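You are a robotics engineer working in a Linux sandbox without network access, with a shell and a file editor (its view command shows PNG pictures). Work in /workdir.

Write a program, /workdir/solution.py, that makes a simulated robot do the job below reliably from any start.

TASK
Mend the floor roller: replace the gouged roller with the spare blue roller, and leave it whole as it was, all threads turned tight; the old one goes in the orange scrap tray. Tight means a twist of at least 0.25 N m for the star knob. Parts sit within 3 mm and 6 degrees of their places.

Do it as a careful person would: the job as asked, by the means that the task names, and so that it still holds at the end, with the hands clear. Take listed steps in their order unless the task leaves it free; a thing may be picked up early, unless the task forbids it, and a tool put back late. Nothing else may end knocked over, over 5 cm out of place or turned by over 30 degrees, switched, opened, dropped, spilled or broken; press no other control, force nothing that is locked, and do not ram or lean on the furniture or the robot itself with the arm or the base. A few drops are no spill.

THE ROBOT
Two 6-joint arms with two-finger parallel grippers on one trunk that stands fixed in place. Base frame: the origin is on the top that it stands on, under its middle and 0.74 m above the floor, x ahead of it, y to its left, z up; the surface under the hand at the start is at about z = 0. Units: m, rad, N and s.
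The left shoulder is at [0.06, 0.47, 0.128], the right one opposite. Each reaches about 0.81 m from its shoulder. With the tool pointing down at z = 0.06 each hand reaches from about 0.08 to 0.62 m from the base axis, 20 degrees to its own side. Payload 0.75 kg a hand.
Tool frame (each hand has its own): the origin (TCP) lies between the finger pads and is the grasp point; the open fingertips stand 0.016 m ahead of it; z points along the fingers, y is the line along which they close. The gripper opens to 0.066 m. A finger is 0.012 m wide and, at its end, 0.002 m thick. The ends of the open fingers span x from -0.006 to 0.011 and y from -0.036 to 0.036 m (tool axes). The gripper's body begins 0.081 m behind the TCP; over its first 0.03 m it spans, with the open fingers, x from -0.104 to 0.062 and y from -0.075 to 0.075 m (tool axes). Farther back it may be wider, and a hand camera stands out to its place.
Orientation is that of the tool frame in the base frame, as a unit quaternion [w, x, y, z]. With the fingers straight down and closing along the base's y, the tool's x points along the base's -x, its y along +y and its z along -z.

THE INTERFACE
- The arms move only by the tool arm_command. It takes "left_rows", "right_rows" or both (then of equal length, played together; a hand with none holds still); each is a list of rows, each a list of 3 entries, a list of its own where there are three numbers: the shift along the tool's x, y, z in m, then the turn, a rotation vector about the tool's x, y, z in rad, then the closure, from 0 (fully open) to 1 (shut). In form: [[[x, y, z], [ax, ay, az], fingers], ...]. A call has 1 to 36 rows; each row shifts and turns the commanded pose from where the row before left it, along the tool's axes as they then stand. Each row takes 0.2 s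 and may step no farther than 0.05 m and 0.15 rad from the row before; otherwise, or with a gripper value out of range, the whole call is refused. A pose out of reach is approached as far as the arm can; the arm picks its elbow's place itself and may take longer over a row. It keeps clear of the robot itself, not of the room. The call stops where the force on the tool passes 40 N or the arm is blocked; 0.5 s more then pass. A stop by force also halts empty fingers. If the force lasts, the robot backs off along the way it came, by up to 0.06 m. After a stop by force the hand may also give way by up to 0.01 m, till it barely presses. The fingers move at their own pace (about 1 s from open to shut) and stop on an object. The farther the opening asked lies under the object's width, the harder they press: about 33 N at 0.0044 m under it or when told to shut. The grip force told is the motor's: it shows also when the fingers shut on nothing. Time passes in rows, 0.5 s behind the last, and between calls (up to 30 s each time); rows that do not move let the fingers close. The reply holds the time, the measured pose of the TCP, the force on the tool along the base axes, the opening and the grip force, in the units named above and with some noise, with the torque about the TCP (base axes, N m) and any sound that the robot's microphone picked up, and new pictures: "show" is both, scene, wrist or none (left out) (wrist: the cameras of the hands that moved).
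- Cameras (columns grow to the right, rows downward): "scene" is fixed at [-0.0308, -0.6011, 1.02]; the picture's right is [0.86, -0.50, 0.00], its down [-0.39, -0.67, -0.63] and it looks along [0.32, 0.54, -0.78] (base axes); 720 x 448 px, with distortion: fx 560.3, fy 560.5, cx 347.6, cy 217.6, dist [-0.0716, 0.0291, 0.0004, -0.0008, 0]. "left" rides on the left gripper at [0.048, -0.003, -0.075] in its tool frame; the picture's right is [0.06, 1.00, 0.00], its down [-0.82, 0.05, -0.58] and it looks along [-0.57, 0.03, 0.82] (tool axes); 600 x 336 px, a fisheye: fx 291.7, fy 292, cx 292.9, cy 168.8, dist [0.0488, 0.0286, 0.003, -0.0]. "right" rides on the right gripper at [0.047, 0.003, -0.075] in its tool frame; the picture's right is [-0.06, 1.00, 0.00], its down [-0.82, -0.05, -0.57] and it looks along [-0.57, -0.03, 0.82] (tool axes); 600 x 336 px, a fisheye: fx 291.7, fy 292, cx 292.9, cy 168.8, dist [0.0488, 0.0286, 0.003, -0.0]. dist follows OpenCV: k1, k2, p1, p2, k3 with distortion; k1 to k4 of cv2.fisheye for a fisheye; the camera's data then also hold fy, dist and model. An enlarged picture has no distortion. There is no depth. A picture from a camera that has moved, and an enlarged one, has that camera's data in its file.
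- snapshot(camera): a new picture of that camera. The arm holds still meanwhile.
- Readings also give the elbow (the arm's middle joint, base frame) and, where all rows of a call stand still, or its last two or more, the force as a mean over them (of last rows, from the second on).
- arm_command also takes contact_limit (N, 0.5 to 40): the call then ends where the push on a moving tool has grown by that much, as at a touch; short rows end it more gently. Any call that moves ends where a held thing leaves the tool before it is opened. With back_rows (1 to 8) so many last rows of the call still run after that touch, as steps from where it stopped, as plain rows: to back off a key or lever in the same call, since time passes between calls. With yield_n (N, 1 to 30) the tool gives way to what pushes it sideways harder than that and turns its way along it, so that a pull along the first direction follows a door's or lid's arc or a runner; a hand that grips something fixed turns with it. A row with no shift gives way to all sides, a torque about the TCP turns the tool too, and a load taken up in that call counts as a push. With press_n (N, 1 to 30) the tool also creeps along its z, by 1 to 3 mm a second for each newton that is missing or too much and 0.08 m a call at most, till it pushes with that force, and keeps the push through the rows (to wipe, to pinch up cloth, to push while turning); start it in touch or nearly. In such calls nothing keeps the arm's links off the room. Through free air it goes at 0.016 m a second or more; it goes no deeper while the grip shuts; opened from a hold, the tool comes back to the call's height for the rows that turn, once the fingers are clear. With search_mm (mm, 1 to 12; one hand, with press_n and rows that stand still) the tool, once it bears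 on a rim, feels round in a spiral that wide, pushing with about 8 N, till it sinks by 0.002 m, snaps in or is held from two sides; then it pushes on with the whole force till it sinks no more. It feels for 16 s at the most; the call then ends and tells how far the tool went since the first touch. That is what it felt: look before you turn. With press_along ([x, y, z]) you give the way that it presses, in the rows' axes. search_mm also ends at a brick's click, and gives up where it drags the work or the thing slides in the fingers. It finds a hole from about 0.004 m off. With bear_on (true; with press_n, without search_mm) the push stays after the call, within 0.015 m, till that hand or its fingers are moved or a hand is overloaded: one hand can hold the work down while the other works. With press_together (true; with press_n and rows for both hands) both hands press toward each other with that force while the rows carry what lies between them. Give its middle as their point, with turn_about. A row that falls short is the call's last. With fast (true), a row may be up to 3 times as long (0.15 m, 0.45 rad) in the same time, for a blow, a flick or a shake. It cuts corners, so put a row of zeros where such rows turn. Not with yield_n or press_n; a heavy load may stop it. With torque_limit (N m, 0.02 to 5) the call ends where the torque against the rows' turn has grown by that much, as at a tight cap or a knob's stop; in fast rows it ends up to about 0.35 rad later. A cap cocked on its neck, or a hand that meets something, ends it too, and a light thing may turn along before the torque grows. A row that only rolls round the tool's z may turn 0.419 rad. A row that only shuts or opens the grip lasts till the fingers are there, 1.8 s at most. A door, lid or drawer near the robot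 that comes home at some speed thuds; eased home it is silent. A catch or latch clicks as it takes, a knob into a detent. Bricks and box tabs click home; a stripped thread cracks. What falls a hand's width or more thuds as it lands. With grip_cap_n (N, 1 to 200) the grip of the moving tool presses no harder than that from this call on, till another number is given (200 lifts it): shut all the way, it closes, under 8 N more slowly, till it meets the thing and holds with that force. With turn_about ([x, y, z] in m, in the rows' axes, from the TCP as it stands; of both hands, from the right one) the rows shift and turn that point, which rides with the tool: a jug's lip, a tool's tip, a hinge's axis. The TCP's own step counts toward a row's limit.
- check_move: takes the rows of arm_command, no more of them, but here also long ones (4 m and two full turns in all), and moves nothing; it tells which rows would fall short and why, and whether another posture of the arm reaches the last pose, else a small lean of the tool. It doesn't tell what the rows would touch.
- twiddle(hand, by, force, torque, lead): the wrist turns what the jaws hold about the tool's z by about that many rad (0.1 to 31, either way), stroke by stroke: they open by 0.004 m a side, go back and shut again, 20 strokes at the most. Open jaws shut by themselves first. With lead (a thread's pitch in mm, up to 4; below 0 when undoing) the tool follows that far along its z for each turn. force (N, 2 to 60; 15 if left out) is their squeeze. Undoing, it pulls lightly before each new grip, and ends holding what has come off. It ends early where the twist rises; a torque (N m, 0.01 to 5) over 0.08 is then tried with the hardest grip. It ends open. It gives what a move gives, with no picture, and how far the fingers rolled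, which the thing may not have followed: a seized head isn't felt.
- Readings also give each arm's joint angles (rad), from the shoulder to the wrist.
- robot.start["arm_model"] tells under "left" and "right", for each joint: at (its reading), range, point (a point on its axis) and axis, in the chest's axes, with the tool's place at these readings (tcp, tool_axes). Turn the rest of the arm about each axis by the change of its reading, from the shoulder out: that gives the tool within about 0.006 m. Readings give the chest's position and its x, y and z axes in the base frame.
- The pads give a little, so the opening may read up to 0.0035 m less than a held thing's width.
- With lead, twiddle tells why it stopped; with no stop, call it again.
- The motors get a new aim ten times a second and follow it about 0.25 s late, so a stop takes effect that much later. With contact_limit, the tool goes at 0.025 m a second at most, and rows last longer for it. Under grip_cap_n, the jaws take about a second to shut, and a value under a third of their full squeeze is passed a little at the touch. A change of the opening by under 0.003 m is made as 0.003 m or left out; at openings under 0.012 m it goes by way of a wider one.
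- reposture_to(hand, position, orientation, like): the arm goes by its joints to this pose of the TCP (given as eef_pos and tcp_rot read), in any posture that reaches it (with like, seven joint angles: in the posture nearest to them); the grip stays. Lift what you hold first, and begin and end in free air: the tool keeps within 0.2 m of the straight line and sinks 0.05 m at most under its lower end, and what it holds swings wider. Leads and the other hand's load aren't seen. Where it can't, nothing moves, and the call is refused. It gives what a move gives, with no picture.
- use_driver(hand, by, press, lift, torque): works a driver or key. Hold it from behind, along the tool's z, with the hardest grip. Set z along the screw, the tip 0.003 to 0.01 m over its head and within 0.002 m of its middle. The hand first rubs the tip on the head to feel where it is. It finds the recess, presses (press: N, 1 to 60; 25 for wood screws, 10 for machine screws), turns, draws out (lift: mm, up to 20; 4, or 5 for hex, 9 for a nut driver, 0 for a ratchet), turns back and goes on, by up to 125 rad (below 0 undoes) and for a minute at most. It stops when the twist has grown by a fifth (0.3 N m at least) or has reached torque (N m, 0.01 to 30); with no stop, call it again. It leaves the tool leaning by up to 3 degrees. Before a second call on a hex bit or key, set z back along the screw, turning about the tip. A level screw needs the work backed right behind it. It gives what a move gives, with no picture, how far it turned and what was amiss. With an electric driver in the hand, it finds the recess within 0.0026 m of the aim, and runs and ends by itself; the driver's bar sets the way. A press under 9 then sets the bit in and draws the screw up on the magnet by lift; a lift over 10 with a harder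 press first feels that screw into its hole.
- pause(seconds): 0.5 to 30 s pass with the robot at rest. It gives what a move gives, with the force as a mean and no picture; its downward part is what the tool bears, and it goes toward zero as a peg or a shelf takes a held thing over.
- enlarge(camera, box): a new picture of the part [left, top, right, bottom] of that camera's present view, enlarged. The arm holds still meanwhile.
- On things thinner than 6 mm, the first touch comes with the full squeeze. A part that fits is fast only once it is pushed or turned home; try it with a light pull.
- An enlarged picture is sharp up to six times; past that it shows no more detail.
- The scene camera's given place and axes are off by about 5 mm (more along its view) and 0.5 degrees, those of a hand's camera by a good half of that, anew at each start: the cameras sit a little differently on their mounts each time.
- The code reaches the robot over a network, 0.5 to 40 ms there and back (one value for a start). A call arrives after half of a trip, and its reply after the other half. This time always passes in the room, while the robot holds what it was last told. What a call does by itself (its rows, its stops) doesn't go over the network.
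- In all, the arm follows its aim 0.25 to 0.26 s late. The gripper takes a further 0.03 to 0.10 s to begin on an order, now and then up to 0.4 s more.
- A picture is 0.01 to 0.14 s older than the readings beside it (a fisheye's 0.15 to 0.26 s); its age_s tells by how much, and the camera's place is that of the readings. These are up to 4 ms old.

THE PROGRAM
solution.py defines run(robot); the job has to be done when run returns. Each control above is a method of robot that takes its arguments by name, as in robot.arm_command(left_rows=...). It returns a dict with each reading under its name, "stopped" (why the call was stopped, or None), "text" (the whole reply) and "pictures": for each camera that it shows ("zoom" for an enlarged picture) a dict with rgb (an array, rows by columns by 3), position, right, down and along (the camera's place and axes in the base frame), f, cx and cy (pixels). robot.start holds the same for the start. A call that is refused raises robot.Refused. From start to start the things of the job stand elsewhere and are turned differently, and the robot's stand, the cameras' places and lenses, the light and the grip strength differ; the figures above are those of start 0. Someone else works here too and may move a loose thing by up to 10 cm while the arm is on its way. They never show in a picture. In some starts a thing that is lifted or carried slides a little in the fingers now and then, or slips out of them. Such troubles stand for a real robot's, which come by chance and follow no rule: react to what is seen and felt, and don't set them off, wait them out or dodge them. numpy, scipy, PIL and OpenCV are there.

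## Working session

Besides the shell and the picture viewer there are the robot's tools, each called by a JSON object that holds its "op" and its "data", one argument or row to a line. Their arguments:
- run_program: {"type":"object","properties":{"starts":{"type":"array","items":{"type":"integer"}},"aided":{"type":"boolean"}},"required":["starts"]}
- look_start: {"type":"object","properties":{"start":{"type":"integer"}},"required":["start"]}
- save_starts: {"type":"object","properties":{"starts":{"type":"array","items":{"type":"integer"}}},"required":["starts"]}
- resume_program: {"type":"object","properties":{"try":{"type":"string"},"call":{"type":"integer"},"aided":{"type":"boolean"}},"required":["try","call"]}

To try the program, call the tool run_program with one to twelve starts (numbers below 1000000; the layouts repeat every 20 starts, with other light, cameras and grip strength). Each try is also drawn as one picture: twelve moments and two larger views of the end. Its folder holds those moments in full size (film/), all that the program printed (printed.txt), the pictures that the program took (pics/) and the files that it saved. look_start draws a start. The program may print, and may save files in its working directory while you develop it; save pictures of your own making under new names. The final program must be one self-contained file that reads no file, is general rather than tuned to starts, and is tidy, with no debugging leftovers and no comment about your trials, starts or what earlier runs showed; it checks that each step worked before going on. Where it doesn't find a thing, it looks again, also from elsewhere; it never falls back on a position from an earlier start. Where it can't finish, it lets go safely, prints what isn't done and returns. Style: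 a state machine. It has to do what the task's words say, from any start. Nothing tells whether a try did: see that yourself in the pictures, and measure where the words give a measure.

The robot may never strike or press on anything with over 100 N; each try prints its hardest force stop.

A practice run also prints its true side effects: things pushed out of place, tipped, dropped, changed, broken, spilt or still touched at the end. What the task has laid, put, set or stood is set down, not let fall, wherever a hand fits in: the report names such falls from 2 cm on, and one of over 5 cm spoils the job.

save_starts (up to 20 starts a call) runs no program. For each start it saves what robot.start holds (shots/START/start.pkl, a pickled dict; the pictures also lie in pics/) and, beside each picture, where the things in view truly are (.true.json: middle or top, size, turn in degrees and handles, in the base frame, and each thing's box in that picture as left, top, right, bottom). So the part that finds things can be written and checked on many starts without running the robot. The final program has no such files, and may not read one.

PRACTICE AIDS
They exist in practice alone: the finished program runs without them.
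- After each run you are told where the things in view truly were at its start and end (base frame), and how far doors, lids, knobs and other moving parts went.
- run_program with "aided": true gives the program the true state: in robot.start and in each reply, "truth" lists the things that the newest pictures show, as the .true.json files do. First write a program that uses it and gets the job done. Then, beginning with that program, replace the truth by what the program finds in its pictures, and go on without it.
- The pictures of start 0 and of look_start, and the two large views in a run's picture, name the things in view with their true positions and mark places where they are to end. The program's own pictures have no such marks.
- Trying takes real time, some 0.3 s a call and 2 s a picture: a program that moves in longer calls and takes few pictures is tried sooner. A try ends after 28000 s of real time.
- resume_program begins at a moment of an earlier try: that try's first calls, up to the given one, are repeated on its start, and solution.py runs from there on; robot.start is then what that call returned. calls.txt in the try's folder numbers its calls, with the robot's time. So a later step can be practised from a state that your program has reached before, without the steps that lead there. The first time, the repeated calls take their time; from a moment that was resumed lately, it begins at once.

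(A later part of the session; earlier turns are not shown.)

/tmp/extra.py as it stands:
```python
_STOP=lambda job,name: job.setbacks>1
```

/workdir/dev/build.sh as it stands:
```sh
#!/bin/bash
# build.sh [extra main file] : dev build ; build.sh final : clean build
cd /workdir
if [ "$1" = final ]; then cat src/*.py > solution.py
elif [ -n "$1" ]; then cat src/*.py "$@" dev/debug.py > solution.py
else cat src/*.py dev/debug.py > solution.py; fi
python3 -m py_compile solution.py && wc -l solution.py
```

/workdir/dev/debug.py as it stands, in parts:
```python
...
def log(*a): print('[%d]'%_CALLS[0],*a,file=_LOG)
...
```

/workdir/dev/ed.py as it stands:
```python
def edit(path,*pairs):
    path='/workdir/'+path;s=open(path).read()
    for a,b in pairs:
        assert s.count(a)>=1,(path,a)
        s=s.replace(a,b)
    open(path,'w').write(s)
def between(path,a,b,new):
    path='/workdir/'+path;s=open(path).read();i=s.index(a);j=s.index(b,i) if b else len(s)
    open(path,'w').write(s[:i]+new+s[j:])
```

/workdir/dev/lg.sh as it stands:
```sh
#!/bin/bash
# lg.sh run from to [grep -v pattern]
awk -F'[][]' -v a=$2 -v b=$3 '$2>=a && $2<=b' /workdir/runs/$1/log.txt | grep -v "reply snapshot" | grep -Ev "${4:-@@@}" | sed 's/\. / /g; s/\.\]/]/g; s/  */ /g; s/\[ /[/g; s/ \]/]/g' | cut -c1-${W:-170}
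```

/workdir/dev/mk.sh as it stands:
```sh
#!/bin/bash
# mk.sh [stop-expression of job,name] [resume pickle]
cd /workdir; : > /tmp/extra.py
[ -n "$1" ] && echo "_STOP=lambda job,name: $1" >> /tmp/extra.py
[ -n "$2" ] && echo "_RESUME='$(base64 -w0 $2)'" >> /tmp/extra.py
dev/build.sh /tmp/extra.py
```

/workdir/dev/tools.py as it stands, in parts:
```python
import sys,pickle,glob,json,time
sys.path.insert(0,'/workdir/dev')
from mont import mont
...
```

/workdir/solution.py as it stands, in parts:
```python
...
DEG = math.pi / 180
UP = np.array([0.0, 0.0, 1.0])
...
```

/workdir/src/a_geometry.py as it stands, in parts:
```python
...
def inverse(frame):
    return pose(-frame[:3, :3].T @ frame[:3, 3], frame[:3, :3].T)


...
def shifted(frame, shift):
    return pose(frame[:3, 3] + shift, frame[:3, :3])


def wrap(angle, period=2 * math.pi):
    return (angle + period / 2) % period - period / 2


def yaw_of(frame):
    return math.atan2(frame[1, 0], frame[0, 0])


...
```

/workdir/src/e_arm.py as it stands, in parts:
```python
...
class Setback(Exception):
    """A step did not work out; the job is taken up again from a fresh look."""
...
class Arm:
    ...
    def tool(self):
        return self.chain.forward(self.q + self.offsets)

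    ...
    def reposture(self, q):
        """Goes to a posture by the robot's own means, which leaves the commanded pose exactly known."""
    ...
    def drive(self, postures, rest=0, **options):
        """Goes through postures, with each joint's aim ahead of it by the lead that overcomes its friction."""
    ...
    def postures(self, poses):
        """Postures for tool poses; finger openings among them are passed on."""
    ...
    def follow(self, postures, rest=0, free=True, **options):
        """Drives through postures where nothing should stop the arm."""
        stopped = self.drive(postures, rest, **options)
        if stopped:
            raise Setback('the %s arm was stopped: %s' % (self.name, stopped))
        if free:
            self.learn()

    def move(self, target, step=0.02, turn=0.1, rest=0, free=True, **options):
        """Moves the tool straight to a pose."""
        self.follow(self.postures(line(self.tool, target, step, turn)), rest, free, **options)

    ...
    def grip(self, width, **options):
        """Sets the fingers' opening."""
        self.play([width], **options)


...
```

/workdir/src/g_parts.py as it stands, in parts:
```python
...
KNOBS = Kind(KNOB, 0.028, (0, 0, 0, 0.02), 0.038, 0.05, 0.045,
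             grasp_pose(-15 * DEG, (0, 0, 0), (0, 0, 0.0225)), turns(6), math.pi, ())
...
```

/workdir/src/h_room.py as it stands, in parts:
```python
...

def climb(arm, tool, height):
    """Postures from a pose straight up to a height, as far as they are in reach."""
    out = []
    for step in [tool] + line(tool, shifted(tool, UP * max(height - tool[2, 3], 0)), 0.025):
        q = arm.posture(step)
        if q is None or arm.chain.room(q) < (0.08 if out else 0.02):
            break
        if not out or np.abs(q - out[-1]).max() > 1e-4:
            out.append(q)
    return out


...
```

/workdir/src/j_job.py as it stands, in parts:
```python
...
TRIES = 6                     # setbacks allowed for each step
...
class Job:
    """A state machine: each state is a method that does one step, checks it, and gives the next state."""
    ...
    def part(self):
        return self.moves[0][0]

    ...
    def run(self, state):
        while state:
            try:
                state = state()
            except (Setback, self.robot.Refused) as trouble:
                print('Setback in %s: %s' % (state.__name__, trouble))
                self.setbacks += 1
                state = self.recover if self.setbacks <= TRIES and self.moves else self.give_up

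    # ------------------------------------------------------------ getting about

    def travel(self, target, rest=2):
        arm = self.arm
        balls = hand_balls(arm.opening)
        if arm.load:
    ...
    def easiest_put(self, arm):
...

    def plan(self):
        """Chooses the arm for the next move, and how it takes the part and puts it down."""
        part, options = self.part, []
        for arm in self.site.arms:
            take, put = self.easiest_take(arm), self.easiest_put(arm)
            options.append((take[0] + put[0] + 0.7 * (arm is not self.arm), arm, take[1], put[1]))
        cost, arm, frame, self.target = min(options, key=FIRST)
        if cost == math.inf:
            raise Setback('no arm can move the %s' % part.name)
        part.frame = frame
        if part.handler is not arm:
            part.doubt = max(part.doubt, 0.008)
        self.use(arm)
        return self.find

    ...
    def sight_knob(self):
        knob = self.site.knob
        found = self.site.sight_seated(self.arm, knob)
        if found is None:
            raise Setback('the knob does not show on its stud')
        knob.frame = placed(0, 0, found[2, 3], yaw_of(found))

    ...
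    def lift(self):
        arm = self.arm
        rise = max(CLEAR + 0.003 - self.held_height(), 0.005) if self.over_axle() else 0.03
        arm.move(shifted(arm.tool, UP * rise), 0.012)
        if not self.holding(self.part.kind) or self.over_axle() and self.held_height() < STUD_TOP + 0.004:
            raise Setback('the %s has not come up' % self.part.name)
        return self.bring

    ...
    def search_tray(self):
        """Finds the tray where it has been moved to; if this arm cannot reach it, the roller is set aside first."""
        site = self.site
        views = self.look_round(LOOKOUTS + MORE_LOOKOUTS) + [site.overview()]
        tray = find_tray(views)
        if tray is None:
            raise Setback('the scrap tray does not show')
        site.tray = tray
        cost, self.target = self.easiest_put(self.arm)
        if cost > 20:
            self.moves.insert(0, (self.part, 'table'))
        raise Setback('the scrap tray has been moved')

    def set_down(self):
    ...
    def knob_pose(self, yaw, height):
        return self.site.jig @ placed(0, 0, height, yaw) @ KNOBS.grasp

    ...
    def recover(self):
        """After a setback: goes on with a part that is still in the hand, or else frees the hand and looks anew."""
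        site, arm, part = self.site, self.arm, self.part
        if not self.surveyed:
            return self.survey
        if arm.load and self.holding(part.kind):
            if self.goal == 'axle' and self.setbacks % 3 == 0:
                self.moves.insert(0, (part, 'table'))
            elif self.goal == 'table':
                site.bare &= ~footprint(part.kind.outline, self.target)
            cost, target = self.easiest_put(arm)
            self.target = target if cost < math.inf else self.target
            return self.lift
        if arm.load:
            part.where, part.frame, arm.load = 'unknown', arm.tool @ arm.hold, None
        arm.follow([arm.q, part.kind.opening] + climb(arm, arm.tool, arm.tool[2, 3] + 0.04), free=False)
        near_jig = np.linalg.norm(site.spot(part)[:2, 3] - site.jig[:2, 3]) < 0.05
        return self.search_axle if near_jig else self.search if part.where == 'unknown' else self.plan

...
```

```bash
cd /workdir && cat > /tmp/e.py <<'E'
import sys;sys.path.insert(0,'/workdir/dev')
from ed import *
edit('src/j_job.py',("""        cost, self.target = self.easiest_put(self.arm)
        if cost > 20:
            self.moves.insert(0, (self.part, 'table'))
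        raise Setback('the scrap tray has been moved')
""","""        self.setbacks += 1
        if self.setbacks > TRIES:
            return self.give_up
        if self.easiest_put(self.arm)[0] > 20:
            self.moves.insert(0, (self.part, 'table'))
        self.retarget()
        return self.bring
"""),
("""            cost, target = self.easiest_put(arm)
            self.target = target if cost < math.inf else self.target
""","""            self.retarget()
"""),
("    def plan(self):",'''    def retarget(self):
        cost, self.target = self.easiest_put(self.arm)
        if cost == math.inf:
            raise Setback('there is no place in reach for the %s' % self.part.name)

    def plan(self):'''),
("            elif self.goal == 'table':\n","            elif self.goal == 'table' and self.target is not None:\n"),
("        arm.move(shifted(arm.tool, UP * rise), 0.012)\n","        arm.follow(climb(arm, arm.tool, arm.tool[2, 3] + rise, 0.012))\n"),
)
edit('src/h_room.py',("def climb(arm, tool, height):","def climb(arm, tool, height, pace=0.025):"),("0)), 0.025):","0)), pace):"))
E
python3 /tmp/e.py; dev/mk.sh "job.setbacks>2"
```

```text
1863 solution.py
```

{"op": "run_program", "data": {
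  "starts": [41,44,48]
}}

```text
start 41: the program ran to its end; ended at 572 s after 296 calls; force stops 0; side effects: none; picture: runs/013_start41/film.png
truly, at the start (base frame, m): blue roller middle [0.25, 0.1, 0.049], turned -90.0 degrees; nylon spacer middle [0.25, 0.1, 0.082], turned -90.0 degrees; spare blue roller middle [0.285, -0.016, 0.029], turned -58.0 degrees; nylon spacer middle [0.25, 0.1, 0.148], turned -90.0 degrees; blue roller middle [0.25, 0.1, 0.181], turned -90.0 degrees; side plate bar middle [0.271, 0.1, 0.215], turned -90.0 degrees; star knob middle [0.25, 0.1, 0.233], turned -90.0 degrees; gouged roller middle [0.25, 0.1, 0.115], turned -90.0 degrees; scrap top [0.241, -0.163, 0.004], turned -126.0 degrees; roller leaflet middle [0.482, 0.433, 0.133], turned -90.0 degrees; hand roller frame middle [0.4, 0.1, 0.121], turned -90.0 degrees; orange scrap tray middle [0.241, -0.163, 0.015], turned -126.0 degrees
truly, at the end (base frame, m): blue roller middle [0.25, 0.1, 0.049], turned -90.0 degrees; spare blue roller middle [0.25, 0.099, 0.115], turned -69.0 degrees; nylon spacer middle [0.251, 0.1, 0.148], turned -102.0 degrees; blue roller middle [0.25, 0.099, 0.181], turned -91.0 degrees; side plate bar middle [0.272, 0.099, 0.215], turned -90.0 degrees; star knob middle [0.25, 0.1, 0.233], turned -103.0 degrees; gouged roller middle [0.245, -0.164, 0.033], turned -147.0 degrees; scrap top [0.241, -0.163, 0.004], turned -126.0 degrees; roller leaflet middle [0.482, 0.433, 0.133], turned -90.0 degrees
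The floor roller is mended.
real 771 s, calls 296

start 44: the program ran to its end; ended at 704 s after 355 calls; force stops 0; side effects: none; picture: runs/013_start44/film.png
truly, at the start (base frame, m): blue roller middle [0.3, 0.0, 0.049], turned -90.0 degrees; nylon spacer middle [0.3, 0.0, 0.082], turned -90.0 degrees; spare blue roller middle [0.199, -0.067, 0.029], turned -21.0 degrees; nylon spacer middle [0.3, 0.0, 0.148], turned -90.0 degrees; blue roller middle [0.3, 0.0, 0.181], turned -90.0 degrees; side plate bar middle [0.321, 0.0, 0.215], turned -90.0 degrees; star knob middle [0.3, 0.0, 0.233], turned -90.0 degrees; gouged roller middle [0.3, 0.0, 0.115], turned -90.0 degrees; scrap top [0.253, -0.28, 0.004], turned 46.0 degrees; roller leaflet middle [0.528, 0.359, 0.133], turned -106.0 degrees; hand roller frame middle [0.45, 0.0, 0.121], turned -90.0 degrees; orange scrap tray middle [0.253, -0.28, 0.015], turned 46.0 degrees
truly, at the end (base frame, m): blue roller middle [0.3, 0.0, 0.049], turned -91.0 degrees; nylon spacer middle [0.3, 0.0, 0.082], turned -91.0 degrees; spare blue roller middle [0.3, 0.0, 0.115], turned -40.0 degrees; nylon spacer middle [0.3, 0.0, 0.148], turned -90.0 degrees; blue roller middle [0.377, 0.271, 0.024], turned -135.0 degrees; side plate bar middle [0.321, 0.0, 0.215], turned -90.0 degrees; star knob middle [0.3, 0.0, 0.233], turned -102.0 degrees; gouged roller middle [0.3, 0.0, 0.181], turned 158.0 degrees; scrap top [0.253, -0.28, 0.004], turned 46.0 degrees; roller leaflet middle [0.533, 0.359, 0.133], turned -104.0 degrees; orange scrap tray middle [0.253, -0.28, 0.015], turned 46.0 degrees
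Setback in lift: the right arm was stopped: stopped in row 14 (right hand): the held thing left the tool; the commanded pose is now the measured one
Setback in bring: the left arm was stopped: stopped in row 9 (left hand): the held thing left the tool; the commanded pose is now the measured one
The floor roller is mended.
real 923 s, calls 355

start 48: the program ran to its end; ended at 683 s after 332 calls; force stops 0; side effects: none; picture: runs/013_start48/film.png
truly, at the start (base frame, m): blue roller middle [0.15, 0.0, 0.049], turned -90.0 degrees; spare blue roller middle [0.14, -0.09, 0.029], turned -157.0 degrees; nylon spacer middle [0.15, 0.0, 0.148], turned -90.0 degrees; blue roller middle [0.15, 0.0, 0.181], turned -90.0 degrees; side plate bar middle [0.171, 0.0, 0.215], turned -90.0 degrees; star knob middle [0.15, 0.0, 0.233], turned -90.0 degrees; gouged roller middle [0.15, 0.0, 0.115], turned -90.0 degrees; scrap top [0.25, -0.27, 0.004], turned -90.0 degrees; hand roller frame middle [0.3, 0.0, 0.121], turned -90.0 degrees; roller leaflet middle [0.454, 0.277, 0.133], turned -82.0 degrees; orange scrap tray middle [0.25, -0.27, 0.015], turned -90.0 degrees
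truly, at the end (base frame, m): blue roller middle [0.15, 0.0, 0.049], turned -90.0 degrees; spare blue roller middle [0.151, 0.0, 0.115], turned 174.0 degrees; nylon spacer middle [0.15, 0.0, 0.148], turned -109.0 degrees; blue roller middle [0.15, 0.0, 0.181], turned -90.0 degrees; side plate bar middle [0.172, 0.0, 0.215], turned -90.0 degrees; star knob middle [0.15, 0.0, 0.233], turned -132.0 degrees; gouged roller middle [0.261, -0.286, 0.033], turned 151.0 degrees; scrap top [0.25, -0.27, 0.004], turned -90.0 degrees; roller leaflet middle [0.454, 0.277, 0.133], turned -82.0 degrees; orange scrap tray middle [0.25, -0.27, 0.015], turned -90.0 degrees
Setback in bring: the left arm has no clear way
The floor roller is mended.
real 867 s, calls 332
```

```bash
cd /workdir && grep -n "== thread_on\|== screw" runs/013_start41/log.txt | cut -c1-70; dev/lg.sh 013_start41 0 400 | awk '/== thread_on/{p=1} /== release/{p=0} /== screw/{p=0} p' | grep -v "==" | sed 's/ l [0-9]* t [0-9]* \[[^]]*\]//; s/lead \[[^]]*\]//; s/Mz.*//' ; dev/lg.sh 013_start41 0 400 | awk '/== screw/{p=1} p' | grep -v "go_back\|fit " | sed 's/ l [0-9]* t [0-9]* \[[^]]*\]//' | tail -32 | cut -c1-230
```

```text
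210:[148] == thread_on spare roller -> axle left t 304 cpu 13
243:[170] == thread_on spacer -> axle left t 338 cpu 15
276:[191] == thread_on outer roller -> axle left t 369 cpu 17
310:[214] == thread_on side plate -> axle left t 403 cpu 19
341:[234] == thread_on star knob -> axle left t 432 cpu 21
350:[240] == screw star knob -> axle left t 441 cpu 21
[149] thread_on miss [0.2 1.3 2.1] [-0.1 0.3 -0.3] held [-0 1.1 236]  F [1 -2 3] 
[150] thread_on miss [0.2 -0.5 0.2] [-0.2 -0 0.1] held [0.3 -0.6 234.2]  F [-1 12 -6] 
[151] pass_rim miss [-0.3 0.2 1.3] [0.1 0.1 0.1] held [-0.5 0.3 225.3]  F [1 -14 3] 
[152] pass_rim miss [-0.1 0.4 -0.5] [-0.3 0 0.3] held [-0.2 0.2 212.5]  F [2 -2 4] 
[153] pass_rim miss [-0 0.3 0.1] [-0.4 -0 0.2] held [-0 0 205.1]  F [-0 -3 4] 
[154] thread_on miss [0.9 0.2 0.8] [0 0.1 0] held [0.8 0.2 89.8]  F [-1 -1 4] 
[155] thread_on miss [0.9 0.2 1.9] [-0.1 0.1 0] held [0.8 0.2 85.9]  F [-1 -1 3] 
[171] thread_on miss [0 -0.4 -0.3] [-0 0 0.3] held [0 -0.4 233.7]  F [4 -12 6] 
[172] pass_rim miss [-0.3 0.1 0.4] [-0.1 0.1 0.1] held [-0.3 0.1 224.4]  F [3 -11 5] 
[173] pass_rim miss [-0.1 0 -1.4] [0.2 0.1 -0.2] held [-0.2 0.1 211.6]  F [1 -2 5] 
[174] pass_rim miss [-0.2 0.1 1] [0.2 0.1 -0.3] held [-0.3 0.2 206]  F [4 -10 4] 
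[175] thread_on miss [0.9 0.4 -1.2] [0.2 0.2 0.3] held [0.8 0.5 145.8]  F [1 -2 6] 
[176] thread_on miss [0.9 -0.1 1.6] [0 -0.3 0.1] held [1 -0.1 143.6]  F [1 -5 9] 
[192] thread_on miss [0.2 -0.2 -1.9] [0.4 0 0.1] held [0.2 0.1 232.1]  F [1 -15 3] 
[193] thread_on miss [0 -0.9 -0.3] [-0.1 -0 0] held [0.1 -0.9 233.7]  F [0 -2 -6] 
[194] thread_on miss [-0.2 -0.7 -0.8] [0 0.1 0] held [-0.3 -0.7 233.2]  F [2 -14 3] 
[195] thread_on miss [-0.3 0.1 -0.8] [0.1 -0 -0.1] held [-0.3 0.2 233.2]  F [0 -15 2] 
[196] pass_rim miss [0.8 -0.3 -0.9] [-0.2 -0 -0.2] held [0.8 -0.4 223.1]  F [-1 -3 3] 
[197] pass_rim miss [0.2 0.4 -0.1] [0.1 -0.1 -0.1] held [0.3 0.4 212.9]  F [-1 -1 4] 
[198] pass_rim miss [0.3 0.6 0.1] [0.1 -0 -0.1] held [0.3 0.6 205.1]  F [-1 -1 4] 
[199] thread_on miss [0.3 0.2 0.7] [0 -0.1 -0.2] held [0.3 0.2 155.7]  F [-0 -2 3] 
[200] thread_on miss [0.4 0.1 1.7] [0.1 -0.1 -0.3] held [0.5 0.2 151.8]  F [-0 -2 7] 
[215] thread_on miss [-0.2 -0.3 -0.3] [0 0.1 -0] held [-0.2 -0.3 233.8]  F [0 -2 5] 
[216] pass_rim miss [-0.1 0.3 -1.8] [0.2 0.2 -0] held [-0.1 0.4 222.3]  F [0 -2 4] 
[217] pass_rim miss [0 0.2 0.1] [0.1 -0.1 -0] held [0 0.2 215.1]  F [-1 -1 3] 
[218] thread_on miss [-0.2 0.2 -0.4] [0.1 -0 0] held [-0.2 0.2 213.6]  F [2 -1 5] 
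[219] thread_on miss [0.1 0 1.8] [-0.1 -0.2 -0.3] held [0.2 0 210.8]  F [-1 1 7] 
[235] thread_on miss [0.7 -0.4 -1.2] [0.3 0.3 0.1] held [0.6 -0.3 232.8]  F [6 -11 4] 
[236] thread_on miss [-0.1 0.3 -0.8] [0.1 0.1 0] held [-0.1 0.3 233.2]  F [6 -11 6] 
[237] start_thread miss [0.1 1 3.2] [-0.3 -0.3 -0] held [0.2 0.8 226.9]  F [6 -10 8] 
[238] start_thread miss [1.4 0.5 3.1] [-0.5 -0.1 1.5] held [1.4 0.3 226.8]  F [-6 8 0] 
[239] go_back miss [-0.4 0.2 0] [-0.2 -0.3 -0]  F [3 -5 -1] 
[240] fit 46 KNOB score 0.77 n 239 moved [-0.2 0.3 -0.1] [-0.3 0.3 0.5]
[240] seated star knob [0.1 0.4 226.6] tilt [0.5 -0.1] yaw -59
[255] screw miss [1.5 0.5 1.4] [-0.2 -0.1 1] lead [1 2 -18 0 7 -15] F [-4 8 -1] Mz 0.16 w 38.3 g 32
[257] screw miss [1.7 0.6 1.4] [-0.2 0 1] lead [2 1 -16 -2 5 -14] F [-5 8 0] Mz 0.13 w 38.3 g 34
[259] screw miss [1.9 1 1.6] [-0.3 -0.1 0.8] lead [3 4 -19 -1 7 -10] F [-7 9 0] Mz 0.11 w 38.6 g 34
[261] seated star knob [0.7 0.3 222.4] tilt [-0.2 -0.3] yaw -53
[262] screw miss [1.8 0.7 2.3] [-0.5 -0.2 0.5] lead [3 4 -17 -3 7 -5] F [-4 8 -0] Mz 0.11 w 38.3 g 33
[264] screw miss [1.9 0.8 1.5] [0 -0.2 0.9] lead [0 -0 -14 4 2 -14] F [-6 10 0] Mz 0.1 w 38.6 g 33
[266] screw miss [2.2 0.7 2] [-0.1 -0.1 1.2] lead [2 1 -14 1 3 -18] F [-4 9 -0] Mz 0.13 w 38.3 g 33
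[268] seated star knob [0.4 0.3 221.2] tilt [0 -0.1] yaw -50
[269] screw miss [2.3 1.4 1.6] [-0.3 -0.1 1.1] lead [4 3 -19 -1 6 -14] F [-6 10 0] Mz 0.12 w 38.3 g 33
[271] screw lead [2 -2 -20 -3 8 3] F [-4 9 0] Mz 0.0 w 38.3 g 33
[272] screw miss [1.9 0.9 1.8] [0 0.1 1.4] lead [2 -0 -13 1 -0 -22] F [-6 8 -1] Mz 0.12 w 38.3 g 33
[274] screw lead [2 0 -21 -4 9 4] F [-3 9 -0] Mz -0.04 w 38.3 g 33
[275] screw miss [2 0.6 1.7] [-0.1 0.1 1.1] lead [3 -2 -12 -2 -0 -17] F [-6 10 -1] Mz 0.13 w 38.3 g 34
[277] seated star knob [0.6 0.3 220] tilt [-0.1 -0] yaw -47
[278] screw lead [2 -5 -16 -4 6 5] F [-2 4 -0] Mz -0.03 w 38.3 g 33
[279] screw miss [2 0.7 1.4] [0 0.1 1] lead [2 -2 -11 0 -1 -15] F [-5 9 1] Mz 0.14 w 38.3 g 33
[281] screw lead [3 -6 -14 -7 3 7] F [-1 5 -0] Mz -0.01 w 38.3 g 33
[282] screw miss [1.9 0.6 1.9] [-0.3 0.3 1.1] lead [5 0 -14 -6 2 -14] F [-5 8 -1] Mz 0.16 w 38.3 g 32
[284] screw lead [4 -3 -17 -7 5 6] F [-2 4 0] Mz 0.02 w 38.3 g 32
[285] screw miss [1.7 0.5 1.6] [-0.1 0.2 1.2] lead [3 -1 -13 -2 1 -18] F [-5 9 -0] Mz 0.14 w 38.3 g 33
[287] seated star knob [0.4 0.1 218.9] tilt [0.1 0.2] yaw -43
[288] screw lead [3 -1 -19 -7 7 7] F [-4 9 -0] Mz 0.0 w 38.3 g 33
[289] reply arm_command 562.4 stopped in row 6 (left hand): the torque grew by the amount asked; the commanded pose is now the measured one ['stopped in row 6 (left hand)
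[289] screw miss [0.5 1.7 1.8] [-0.1 0.7 89.3] lead [0 0 0 0 0 0] F [-1 4 -1] Mz -0.32 w 38.3 g 33
[290] screw miss [-0 0.3 -0] [-0.1 0.1 1] lead [-1 -2 -0 1 -2 -18] F [-0 0 -2] Mz -0.05 w 50.5 g 0
[291] == release star knob -> axle left t 565 cpu 23
[292] release miss [1.2 0.7 0.2] [0 -0.2 1.1] lead [-3 -14 -0 7 -5 -22] F [3 -6 1] Mz -0.01 w 50.5 g 0
[293] release miss [0.8 1.3 6] [-0.9 -0.7 1.3] lead [-4 9 -14 10 6 -26] F [-4 9 -7] Mz -0.01 w 50.5 g 0
[293] == check star knob -> axle left t 568 cpu 23
[295] seated star knob [-0.1 0.5 218.7] tilt [0.9 -0.4] yaw -74
[295] == finish left t 568 cpu 24
[296] travel miss [-11.5 1 5] [-0.7 -1.1 0.4] lead [14 17 -12 -10 -5 -10] F [6 -0 7] Mz -0.02 w 50.5 g 0
```

View /workdir/runs/013_start41/film.png

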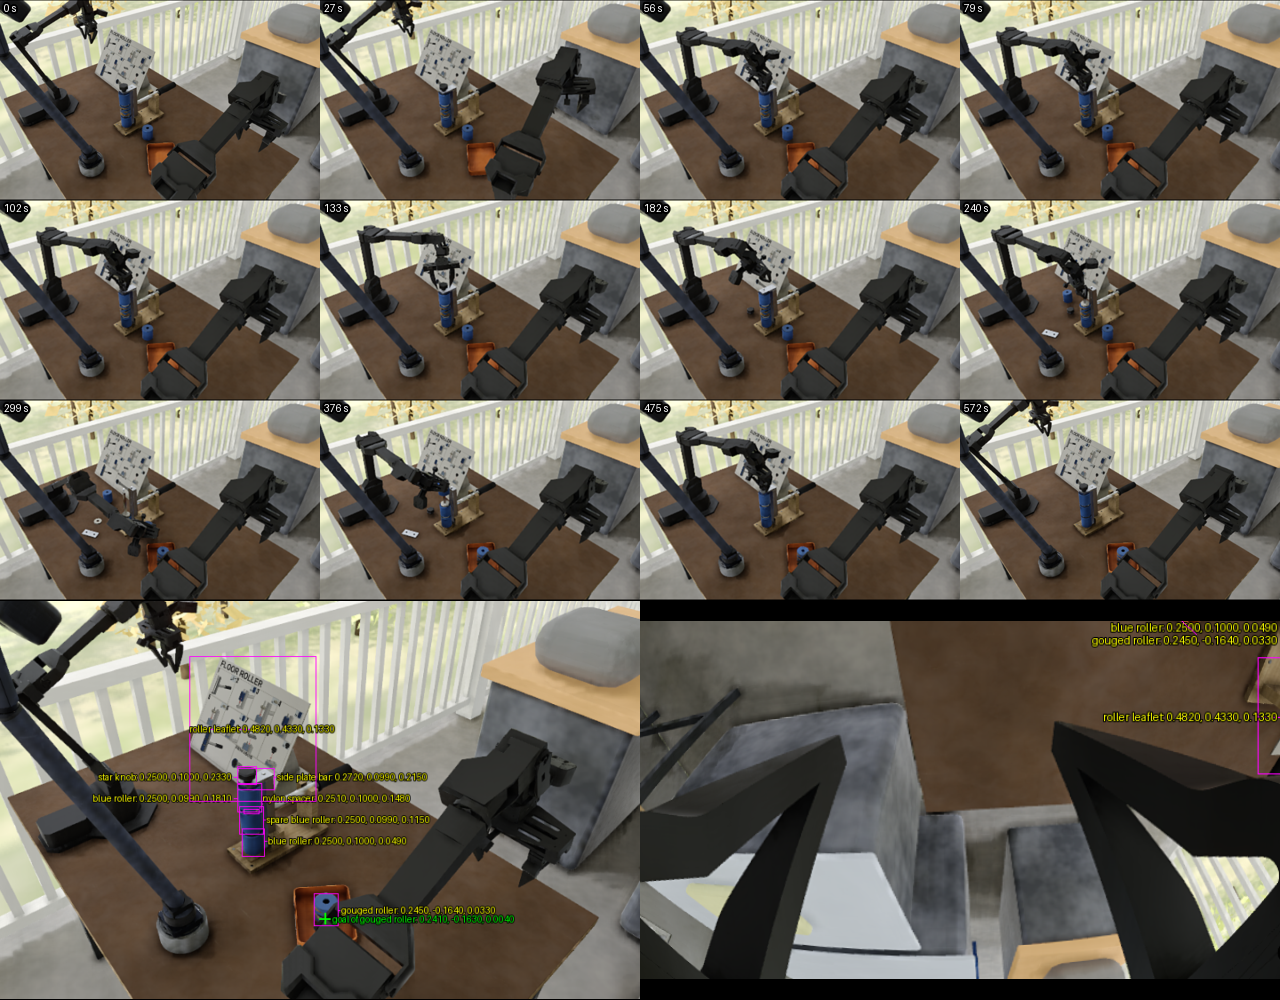

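```bash
cd /workdir && dev/lg.sh 013_start44 0 400 | awk '/!!/{n=16} n>0{print;n--}' | sed 's/miss .* Mz/Mz/' | cut -c1-150 | head -44; echo; dev/lg.sh 013_start48 0 400 | grep -B8 -A6 '!!' | sed 's/miss .* Mz/Mz/'| cut -c1-130;  dev/lg.sh 013_start48 0 400 | grep -A3 "torque grew" | cut -c1-130
```

```text
[138] !! Setback('the right arm was stopped: stopped in row 14 (right hand): the held thing left the tool; the commanded pose is now the measured one'
[138] == recover gouged roller -> tray right t 298 cpu 11
[139] recover r 5 t 300 [293 2 323] Mz 0.25 w 65.5 g 0
[139] == search_axle gouged roller -> tray right t 300 cpu 11
[140] travel r 2 t 302 [251 6 335] Mz 0.15 w 65.5 g 0
[141] fit 20 jig score 0.66 n 778 moved [-0.2 0.5 0.7] [0.1 -0 0]
[141] fit 21 ROLLER score 0.76 n 112 moved [2 0.3 0.4] [0.8 -2 -0]
[141] seated gouged roller [2 0.3 86.4] tilt [-2 -0.8] yaw -0
[141] == plan gouged roller -> tray right t 302 cpu 12
[141] take [0 0 0.086] -10 put [0.2575 -0.2775 0.004] 165 right
[141] == find gouged roller -> tray right t 302 cpu 12
[142] travel r 8 t 305 [294 5 207] Mz -0.24 w 65.5 g 0
[143] fit 22 jig score 0.69 n 708 moved [-0.3 -0.2 -0.1] [-0 0.1 0.1]
[143] == grasp gouged roller -> tray right t 305 cpu 13
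[144] grasp r 6 t 307 [294 5 151] Mz -0.23 w 65.5 g 0
[145] grasp r 1 t 308 [294 4 147] Mz -0.07 w 65.5 g 0
[220] !! Setback('the left arm was stopped: stopped in row 9 (left hand): the held thing left the tool; the commanded pose is now the measured one')
[220] == recover outer roller -> axle left t 434 cpu 18
[221] recover l 5 t 436 [193 216 326] Mz -0.16 w 65.5 g 0
[221] == search outer roller -> axle left t 436 cpu 18
[222] travel l 2 t 438 [151 206 303] Mz 0.21 w 65.5 g 0
[225] travel l 9 t 441 [324 235 197] Mz 0.15 w 65.5 g 0
[226] fit 37 ROLLER score 0.09 n 148 moved [13 12.5 -0.6] [0.1 -0 0]
[227] travel l 22 t 448 [220 -156 198] Mz 0.13 w 65.5 g 0
[228] fit 38 ROLLER score 0.79 n 158 moved [-14 -25.3 3.2] [-0 -0.2 0]
[228] == plan outer roller -> axle left t 448 cpu 19
[230] travel l 27 t 460 [300 473 360] Mz 0.02 w 65.5 g 0
[230] take [0.261 -0.2753 0.0072] -70 put [0 0 0.152] -10 right
[230] == find outer roller -> axle right t 460 cpu 19
[231] travel r 18 t 465 [259 -264 127] Mz -0.24 w 65.8 g 0
[232] fit 39 ROLLER score 0.80 n 206 moved [-2.2 -2.7 -1.6] [-0.2 0.6 0]
[232] == grasp outer roller -> axle right t 465 cpu 19

[81] grasp l 1 t 187 [170 0 233] Mz 0.07 w 46.4 g 0
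[82] grasp l 1 t 187 [170 -1 236] Mz -0.06 w 46.4 g 0
[83] grasp l 3 t 189 [170 -0 227] Mz 0.12 w 46.4 g 0
[84] grasp l 1 t 190 [170 -0 227] lead [4 -8 -4 -0 -1 -2] F [1 0 2] Mz -0.14 w 30.9 g 30
[84] hold [-0.6 -0 0.3] [0.1 0.1 0.1]
[84] == lift side plate -> table left t 190 cpu 7
[85] lift l 4 t 191 [169 0 262] Mz -0.13 w 30.9 g 30
[85] == bring side plate -> table left t 191 cpu 7
[85] !! Setback('the left arm has no clear way')
[85] == recover side plate -> table left t 191 cpu 7
[85] == lift side plate -> table left t 191 cpu 7
[86] lift l 2 t 192 [169 1 266] Mz -0.11 w 30.9 g 30
[86] == bring side plate -> table left t 192 cpu 7
[87] travel l 22 t 200 [256 228 62] Mz 0.13 w 30.9 g 30
[88] fit 11 PLATE score 0.85 n 256 moved [0.7 -0.1 -0.4] [-0.1 0.8 0.2]
[325] reply arm_command 672.6 stopped in row 7 (left hand): the torque grew by the amount asked; the commanded pose is now the mea
[325] screw l 20 t 673 [158 0 240] miss [0.6 1.4 0.6] [0.3 0.4 84] lead [0 0 0 0 0 0] F [2 4 -0] Mz -0.43 w 38.2 g 30
[326] screw l 2 t 674 [158 0 240] miss [0.4 0 0.2] [-0.1 0.1 1.2] lead [-1 -2 -4 4 0 -24] F [-1 5 -4] Mz -0.04 w 50.3 g 0
[327] go_back l 5 t 675 [159 -2 248] miss [2 -1.1 6.1] [-0.9 -0.3 1.6] lead [-5 2 -5 13 3 -33] F [-1 4 -3] Mz 0.03 w 50.3 g 0
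```

View /workdir/runs/013_start44/film.png

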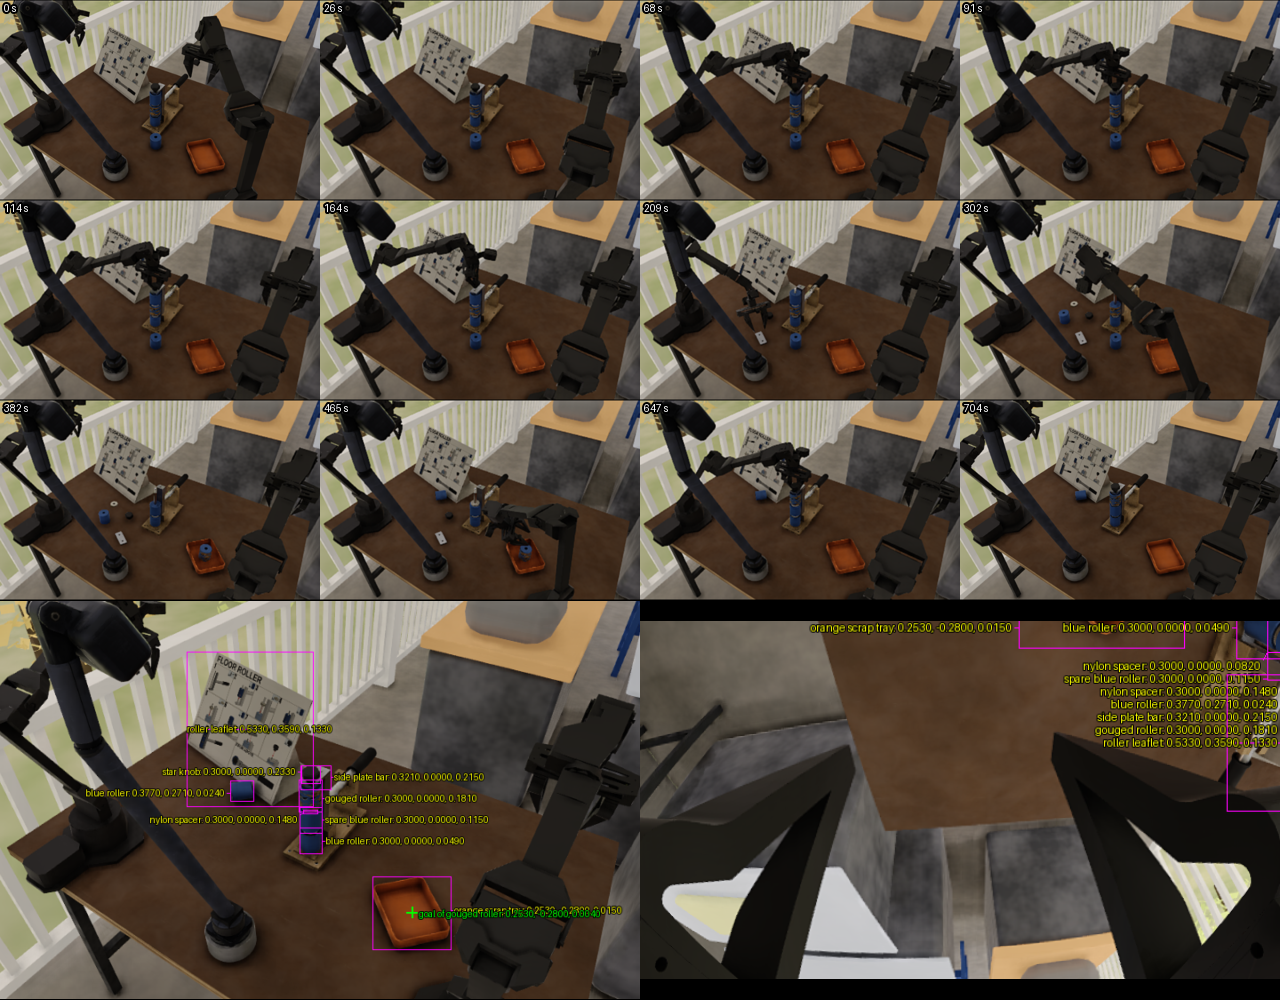

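```bash
cd /workdir
ls runs/013_start41/*.pkl | tail -3; cat > /tmp/x.py <<'E'

def _finish(self):
    arm, knob = self.arm, self.site.knob
    self.sight_knob(); y0 = yaw_of(knob.frame)
    arm.reposture(arm.q)
    arm.move(self.knob_pose(y0, .219), .008); arm.grip(0.0)
    def tr():
        r = self.robot.snapshot(camera='scene'); t = [t for t in r['truth'] if t['name'] == 'star knob']
        return t and {k: v for k, v in t[0].items() if k not in ('box', 'size', 'name', 'foot_top_z')}
    log('X start', tr())
    for k in range(1, 26):
        arm.drive(arm.postures([self.knob_pose(y0 - 1.5 * k * DEG, .219)]), 3)
        log('X', 1.5 * k, 'hand %.1f' % (wrap(yaw_of(inverse(self.site.jig) @ arm.tool @ inverse(KNOBS.grasp)) - y0) / DEG), 'lead', ((arm.aim - arm.q) * 1e3).round(0)[3:], 'M', arm.moment, 'w', arm.opening, tr() if k % 3 == 0 else '')
        if 'crack' in arm.reply['text']: break
_finish.__name__ = 'finish'; Job.finish = _finish
E
echo "_RESUME='$(base64 -w0 runs/013_start41/s240_screw.pkl)'" > /tmp/extra.py; dev/build.sh /tmp/extra.py /tmp/x.py
```

```text
runs/013_start41/s234_thread_on.pkl
runs/013_start41/s236_start_thread.pkl
runs/013_start41/s240_screw.pkl
1878 solution.py
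```

{"op": "resume_program", "data": {
  "try": "013_start41",
  "call": 240,
  "aided": true
}}

```text
start 41: the program ran to its end; ended at 607 s after 93 calls; force stops 0; side effects: jr plate is still touched; jr knob is still touched; picture: runs/014_start41/film.png
truly, at the start (base frame, m): blue roller middle [0.25, 0.1, 0.049], turned -90.0 degrees; nylon spacer middle [0.25, 0.1, 0.082], turned -90.0 degrees; spare blue roller middle [0.285, -0.016, 0.029], turned -58.0 degrees; nylon spacer middle [0.25, 0.1, 0.148], turned -90.0 degrees; blue roller middle [0.25, 0.1, 0.181], turned -90.0 degrees; side plate bar middle [0.271, 0.1, 0.215], turned -90.0 degrees; star knob middle [0.25, 0.1, 0.233], turned -90.0 degrees; gouged roller middle [0.25, 0.1, 0.115], turned -90.0 degrees; scrap top [0.241, -0.163, 0.004], turned -126.0 degrees; roller leaflet middle [0.482, 0.433, 0.133], turned -90.0 degrees; hand roller frame middle [0.4, 0.1, 0.121], turned -90.0 degrees; orange scrap tray middle [0.241, -0.163, 0.015], turned -126.0 degrees
truly, at the end (base frame, m): blue roller middle [0.25, 0.1, 0.049], turned -91.0 degrees; nylon spacer middle [0.25, 0.101, 0.082], turned -91.0 degrees; spare blue roller middle [0.25, 0.101, 0.115], turned -69.0 degrees; nylon spacer middle [0.251, 0.101, 0.148], turned -102.0 degrees; blue roller middle [0.25, 0.101, 0.181], turned -91.0 degrees; side plate bar middle [0.272, 0.102, 0.216], turned -90.0 degrees; star knob middle [0.251, 0.102, 0.234], turned -138.0 degrees; gouged roller middle [0.245, -0.164, 0.033], turned -147.0 degrees; scrap top [0.241, -0.163, 0.004], turned -126.0 degrees; hand roller frame middle [0.4, 0.1, 0.121], turned -90.0 degrees; orange scrap tray middle [0.241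, -0.163, 0.015], turned -126.0 degrees; roller leaflet middle [0.482, 0.433, 0.133], turned -90.0 degrees
real 368 s, calls 333
```

```bash
cd /workdir && grep "] X" runs/014_start41/log.txt; ls runs; wc -l src/*.py
```

```text
[300] X start {'centre': [0.25, 0.1, 0.233], 'yaw': -103.0, 'tilt': 0}
[301] X 1.5 hand -1.3 lead [  9.   2. -14.] M [-0.27 -0.24  0.07] w 0.037 
[302] X 3.0 hand -1.7 lead [  3.   1. -26.] M [-0.16 -0.43  0.35] w 0.037 
[304] X 4.5 hand -3.4 lead [  4.   4. -23.] M [0.05 0.02 0.22] w 0.037 {'centre': [0.251, 0.102, 0.234], 'yaw': -105.0, 'tilt': 1}
[305] X 6.0 hand -3.8 lead [  7.   2. -44.] M [ 0.08 -0.09  0.42] w 0.037 
[306] X 7.5 hand -5.7 lead [ 10.  -2. -40.] M [-0.05 -0.89  0.61] w 0.037 
[308] X 9.0 hand -8.0 lead [ 10.  -8. -27.] M [-0.21  0.    0.15] w 0.037 {'centre': [0.251, 0.102, 0.233], 'yaw': -110.0, 'tilt': 0}
[309] X 10.5 hand -9.7 lead [  7.  -6. -20.] M [-0.24 -0.06  0.23] w 0.037 
[310] X 12.0 hand -9.9 lead [ 11.   4. -45.] M [-0.14 -0.21  0.45] w 0.037 
[312] X 13.5 hand -13.2 lead [ 10.  -2. -14.] M [ 0.02 -0.43  0.17] w 0.037 {'centre': [0.25, 0.102, 0.233], 'yaw': -115.0, 'tilt': 0}
[313] X 15.0 hand -14.3 lead [  6.  -2. -17.] M [-0.18  0.17  0.1 ] w 0.037 
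[314] X 16.5 hand -15.4 lead [  9.   5. -27.] M [-0.19 -0.09  0.21] w 0.037 
[316] X 18.0 hand -16.9 lead [ 10.   4. -25.] M [-0.14 -0.07  0.26] w 0.037 {'centre': [0.251, 0.103, 0.234], 'yaw': -119.0, 'tilt': 1}
[317] X 19.5 hand -18.9 lead [ 13.   4. -20.] M [-0.06 -0.29  0.2 ] w 0.037 
[318] X 21.0 hand -20.7 lead [  9.   6. -11.] M [-0.06 -0.53  0.24] w 0.037 
[320] X 22.5 hand -22.1 lead [  6.   6. -13.] M [-0.16 -0.49  0.23] w 0.037 {'centre': [0.25, 0.102, 0.233], 'yaw': -124.0, 'tilt': 1}
[321] X 24.0 hand -23.0 lead [ 12.   4. -25.] M [-0.18 -0.25  0.26] w 0.037 
[322] X 25.5 hand -24.9 lead [  9.   2. -17.] M [-0.16 -0.5   0.21] w 0.037 
[324] X 27.0 hand -26.4 lead [  8.   1. -17.] M [-0.1  -0.37  0.28] w 0.037 {'centre': [0.251, 0.103, 0.234], 'yaw': -128.0, 'tilt': 1}
[325] X 28.5 hand -27.5 lead [  8.  -0. -24.] M [-0.14 -0.33  0.26] w 0.037 
[326] X 30.0 hand -29.3 lead [ 12.  -4. -23.] M [-0.1  -0.48  0.28] w 0.037 
[328] X 31.5 hand -30.3 lead [ 10.  -5. -29.] M [0.31 0.1  0.2 ] w 0.037 {'centre': [0.251, 0.101, 0.234], 'yaw': -132.0, 'tilt': 0}
[329] X 33.0 hand -31.9 lead [ 11.   1. -26.] M [-0.23 -0.13  0.27] w 0.037 
[330] X 34.5 hand -33.8 lead [  9.   1. -19.] M [ 0.09 -0.56  0.3 ] w 0.037 
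[332] X 36.0 hand -34.8 lead [ 13.   3. -28.] M [-0.24 -0.18  0.29] w 0.037 {'centre': [0.251, 0.103, 0.234], 'yaw': -136.0, 'tilt': 1}
[333] X 37.5 hand -36.9 lead [ 11.  -1. -20.] M [-0.06 -0.61  0.33] w 0.037 
002_start11
002_start13
003_start11
004_start1
005_start11
005_start4
005_start6
006_start1
007_start1
007_start4
008_start1
008_start4
009_start1
009_start10
009_start11
009_start4
010_start20
010_start23
010_start24
010_start25
010_start28
010_start30
010_start31
010_start32
010_start35
010_start37
011_start24
011_start28
011_start30
011_start31
011_start32
011_start35
012_start41
012_start50
013_start41
013_start44
013_start48
014_start41
   90 src/a_geometry.py
  293 src/b_vision.py
   69 src/c_kinematics.py
   56 src/d_shapes.py
  236 src/e_arm.py
  126 src/f_table.py
   56 src/g_parts.py
   89 src/h_room.py
  183 src/i_place.py
  548 src/j_job.py
 1746 total
```

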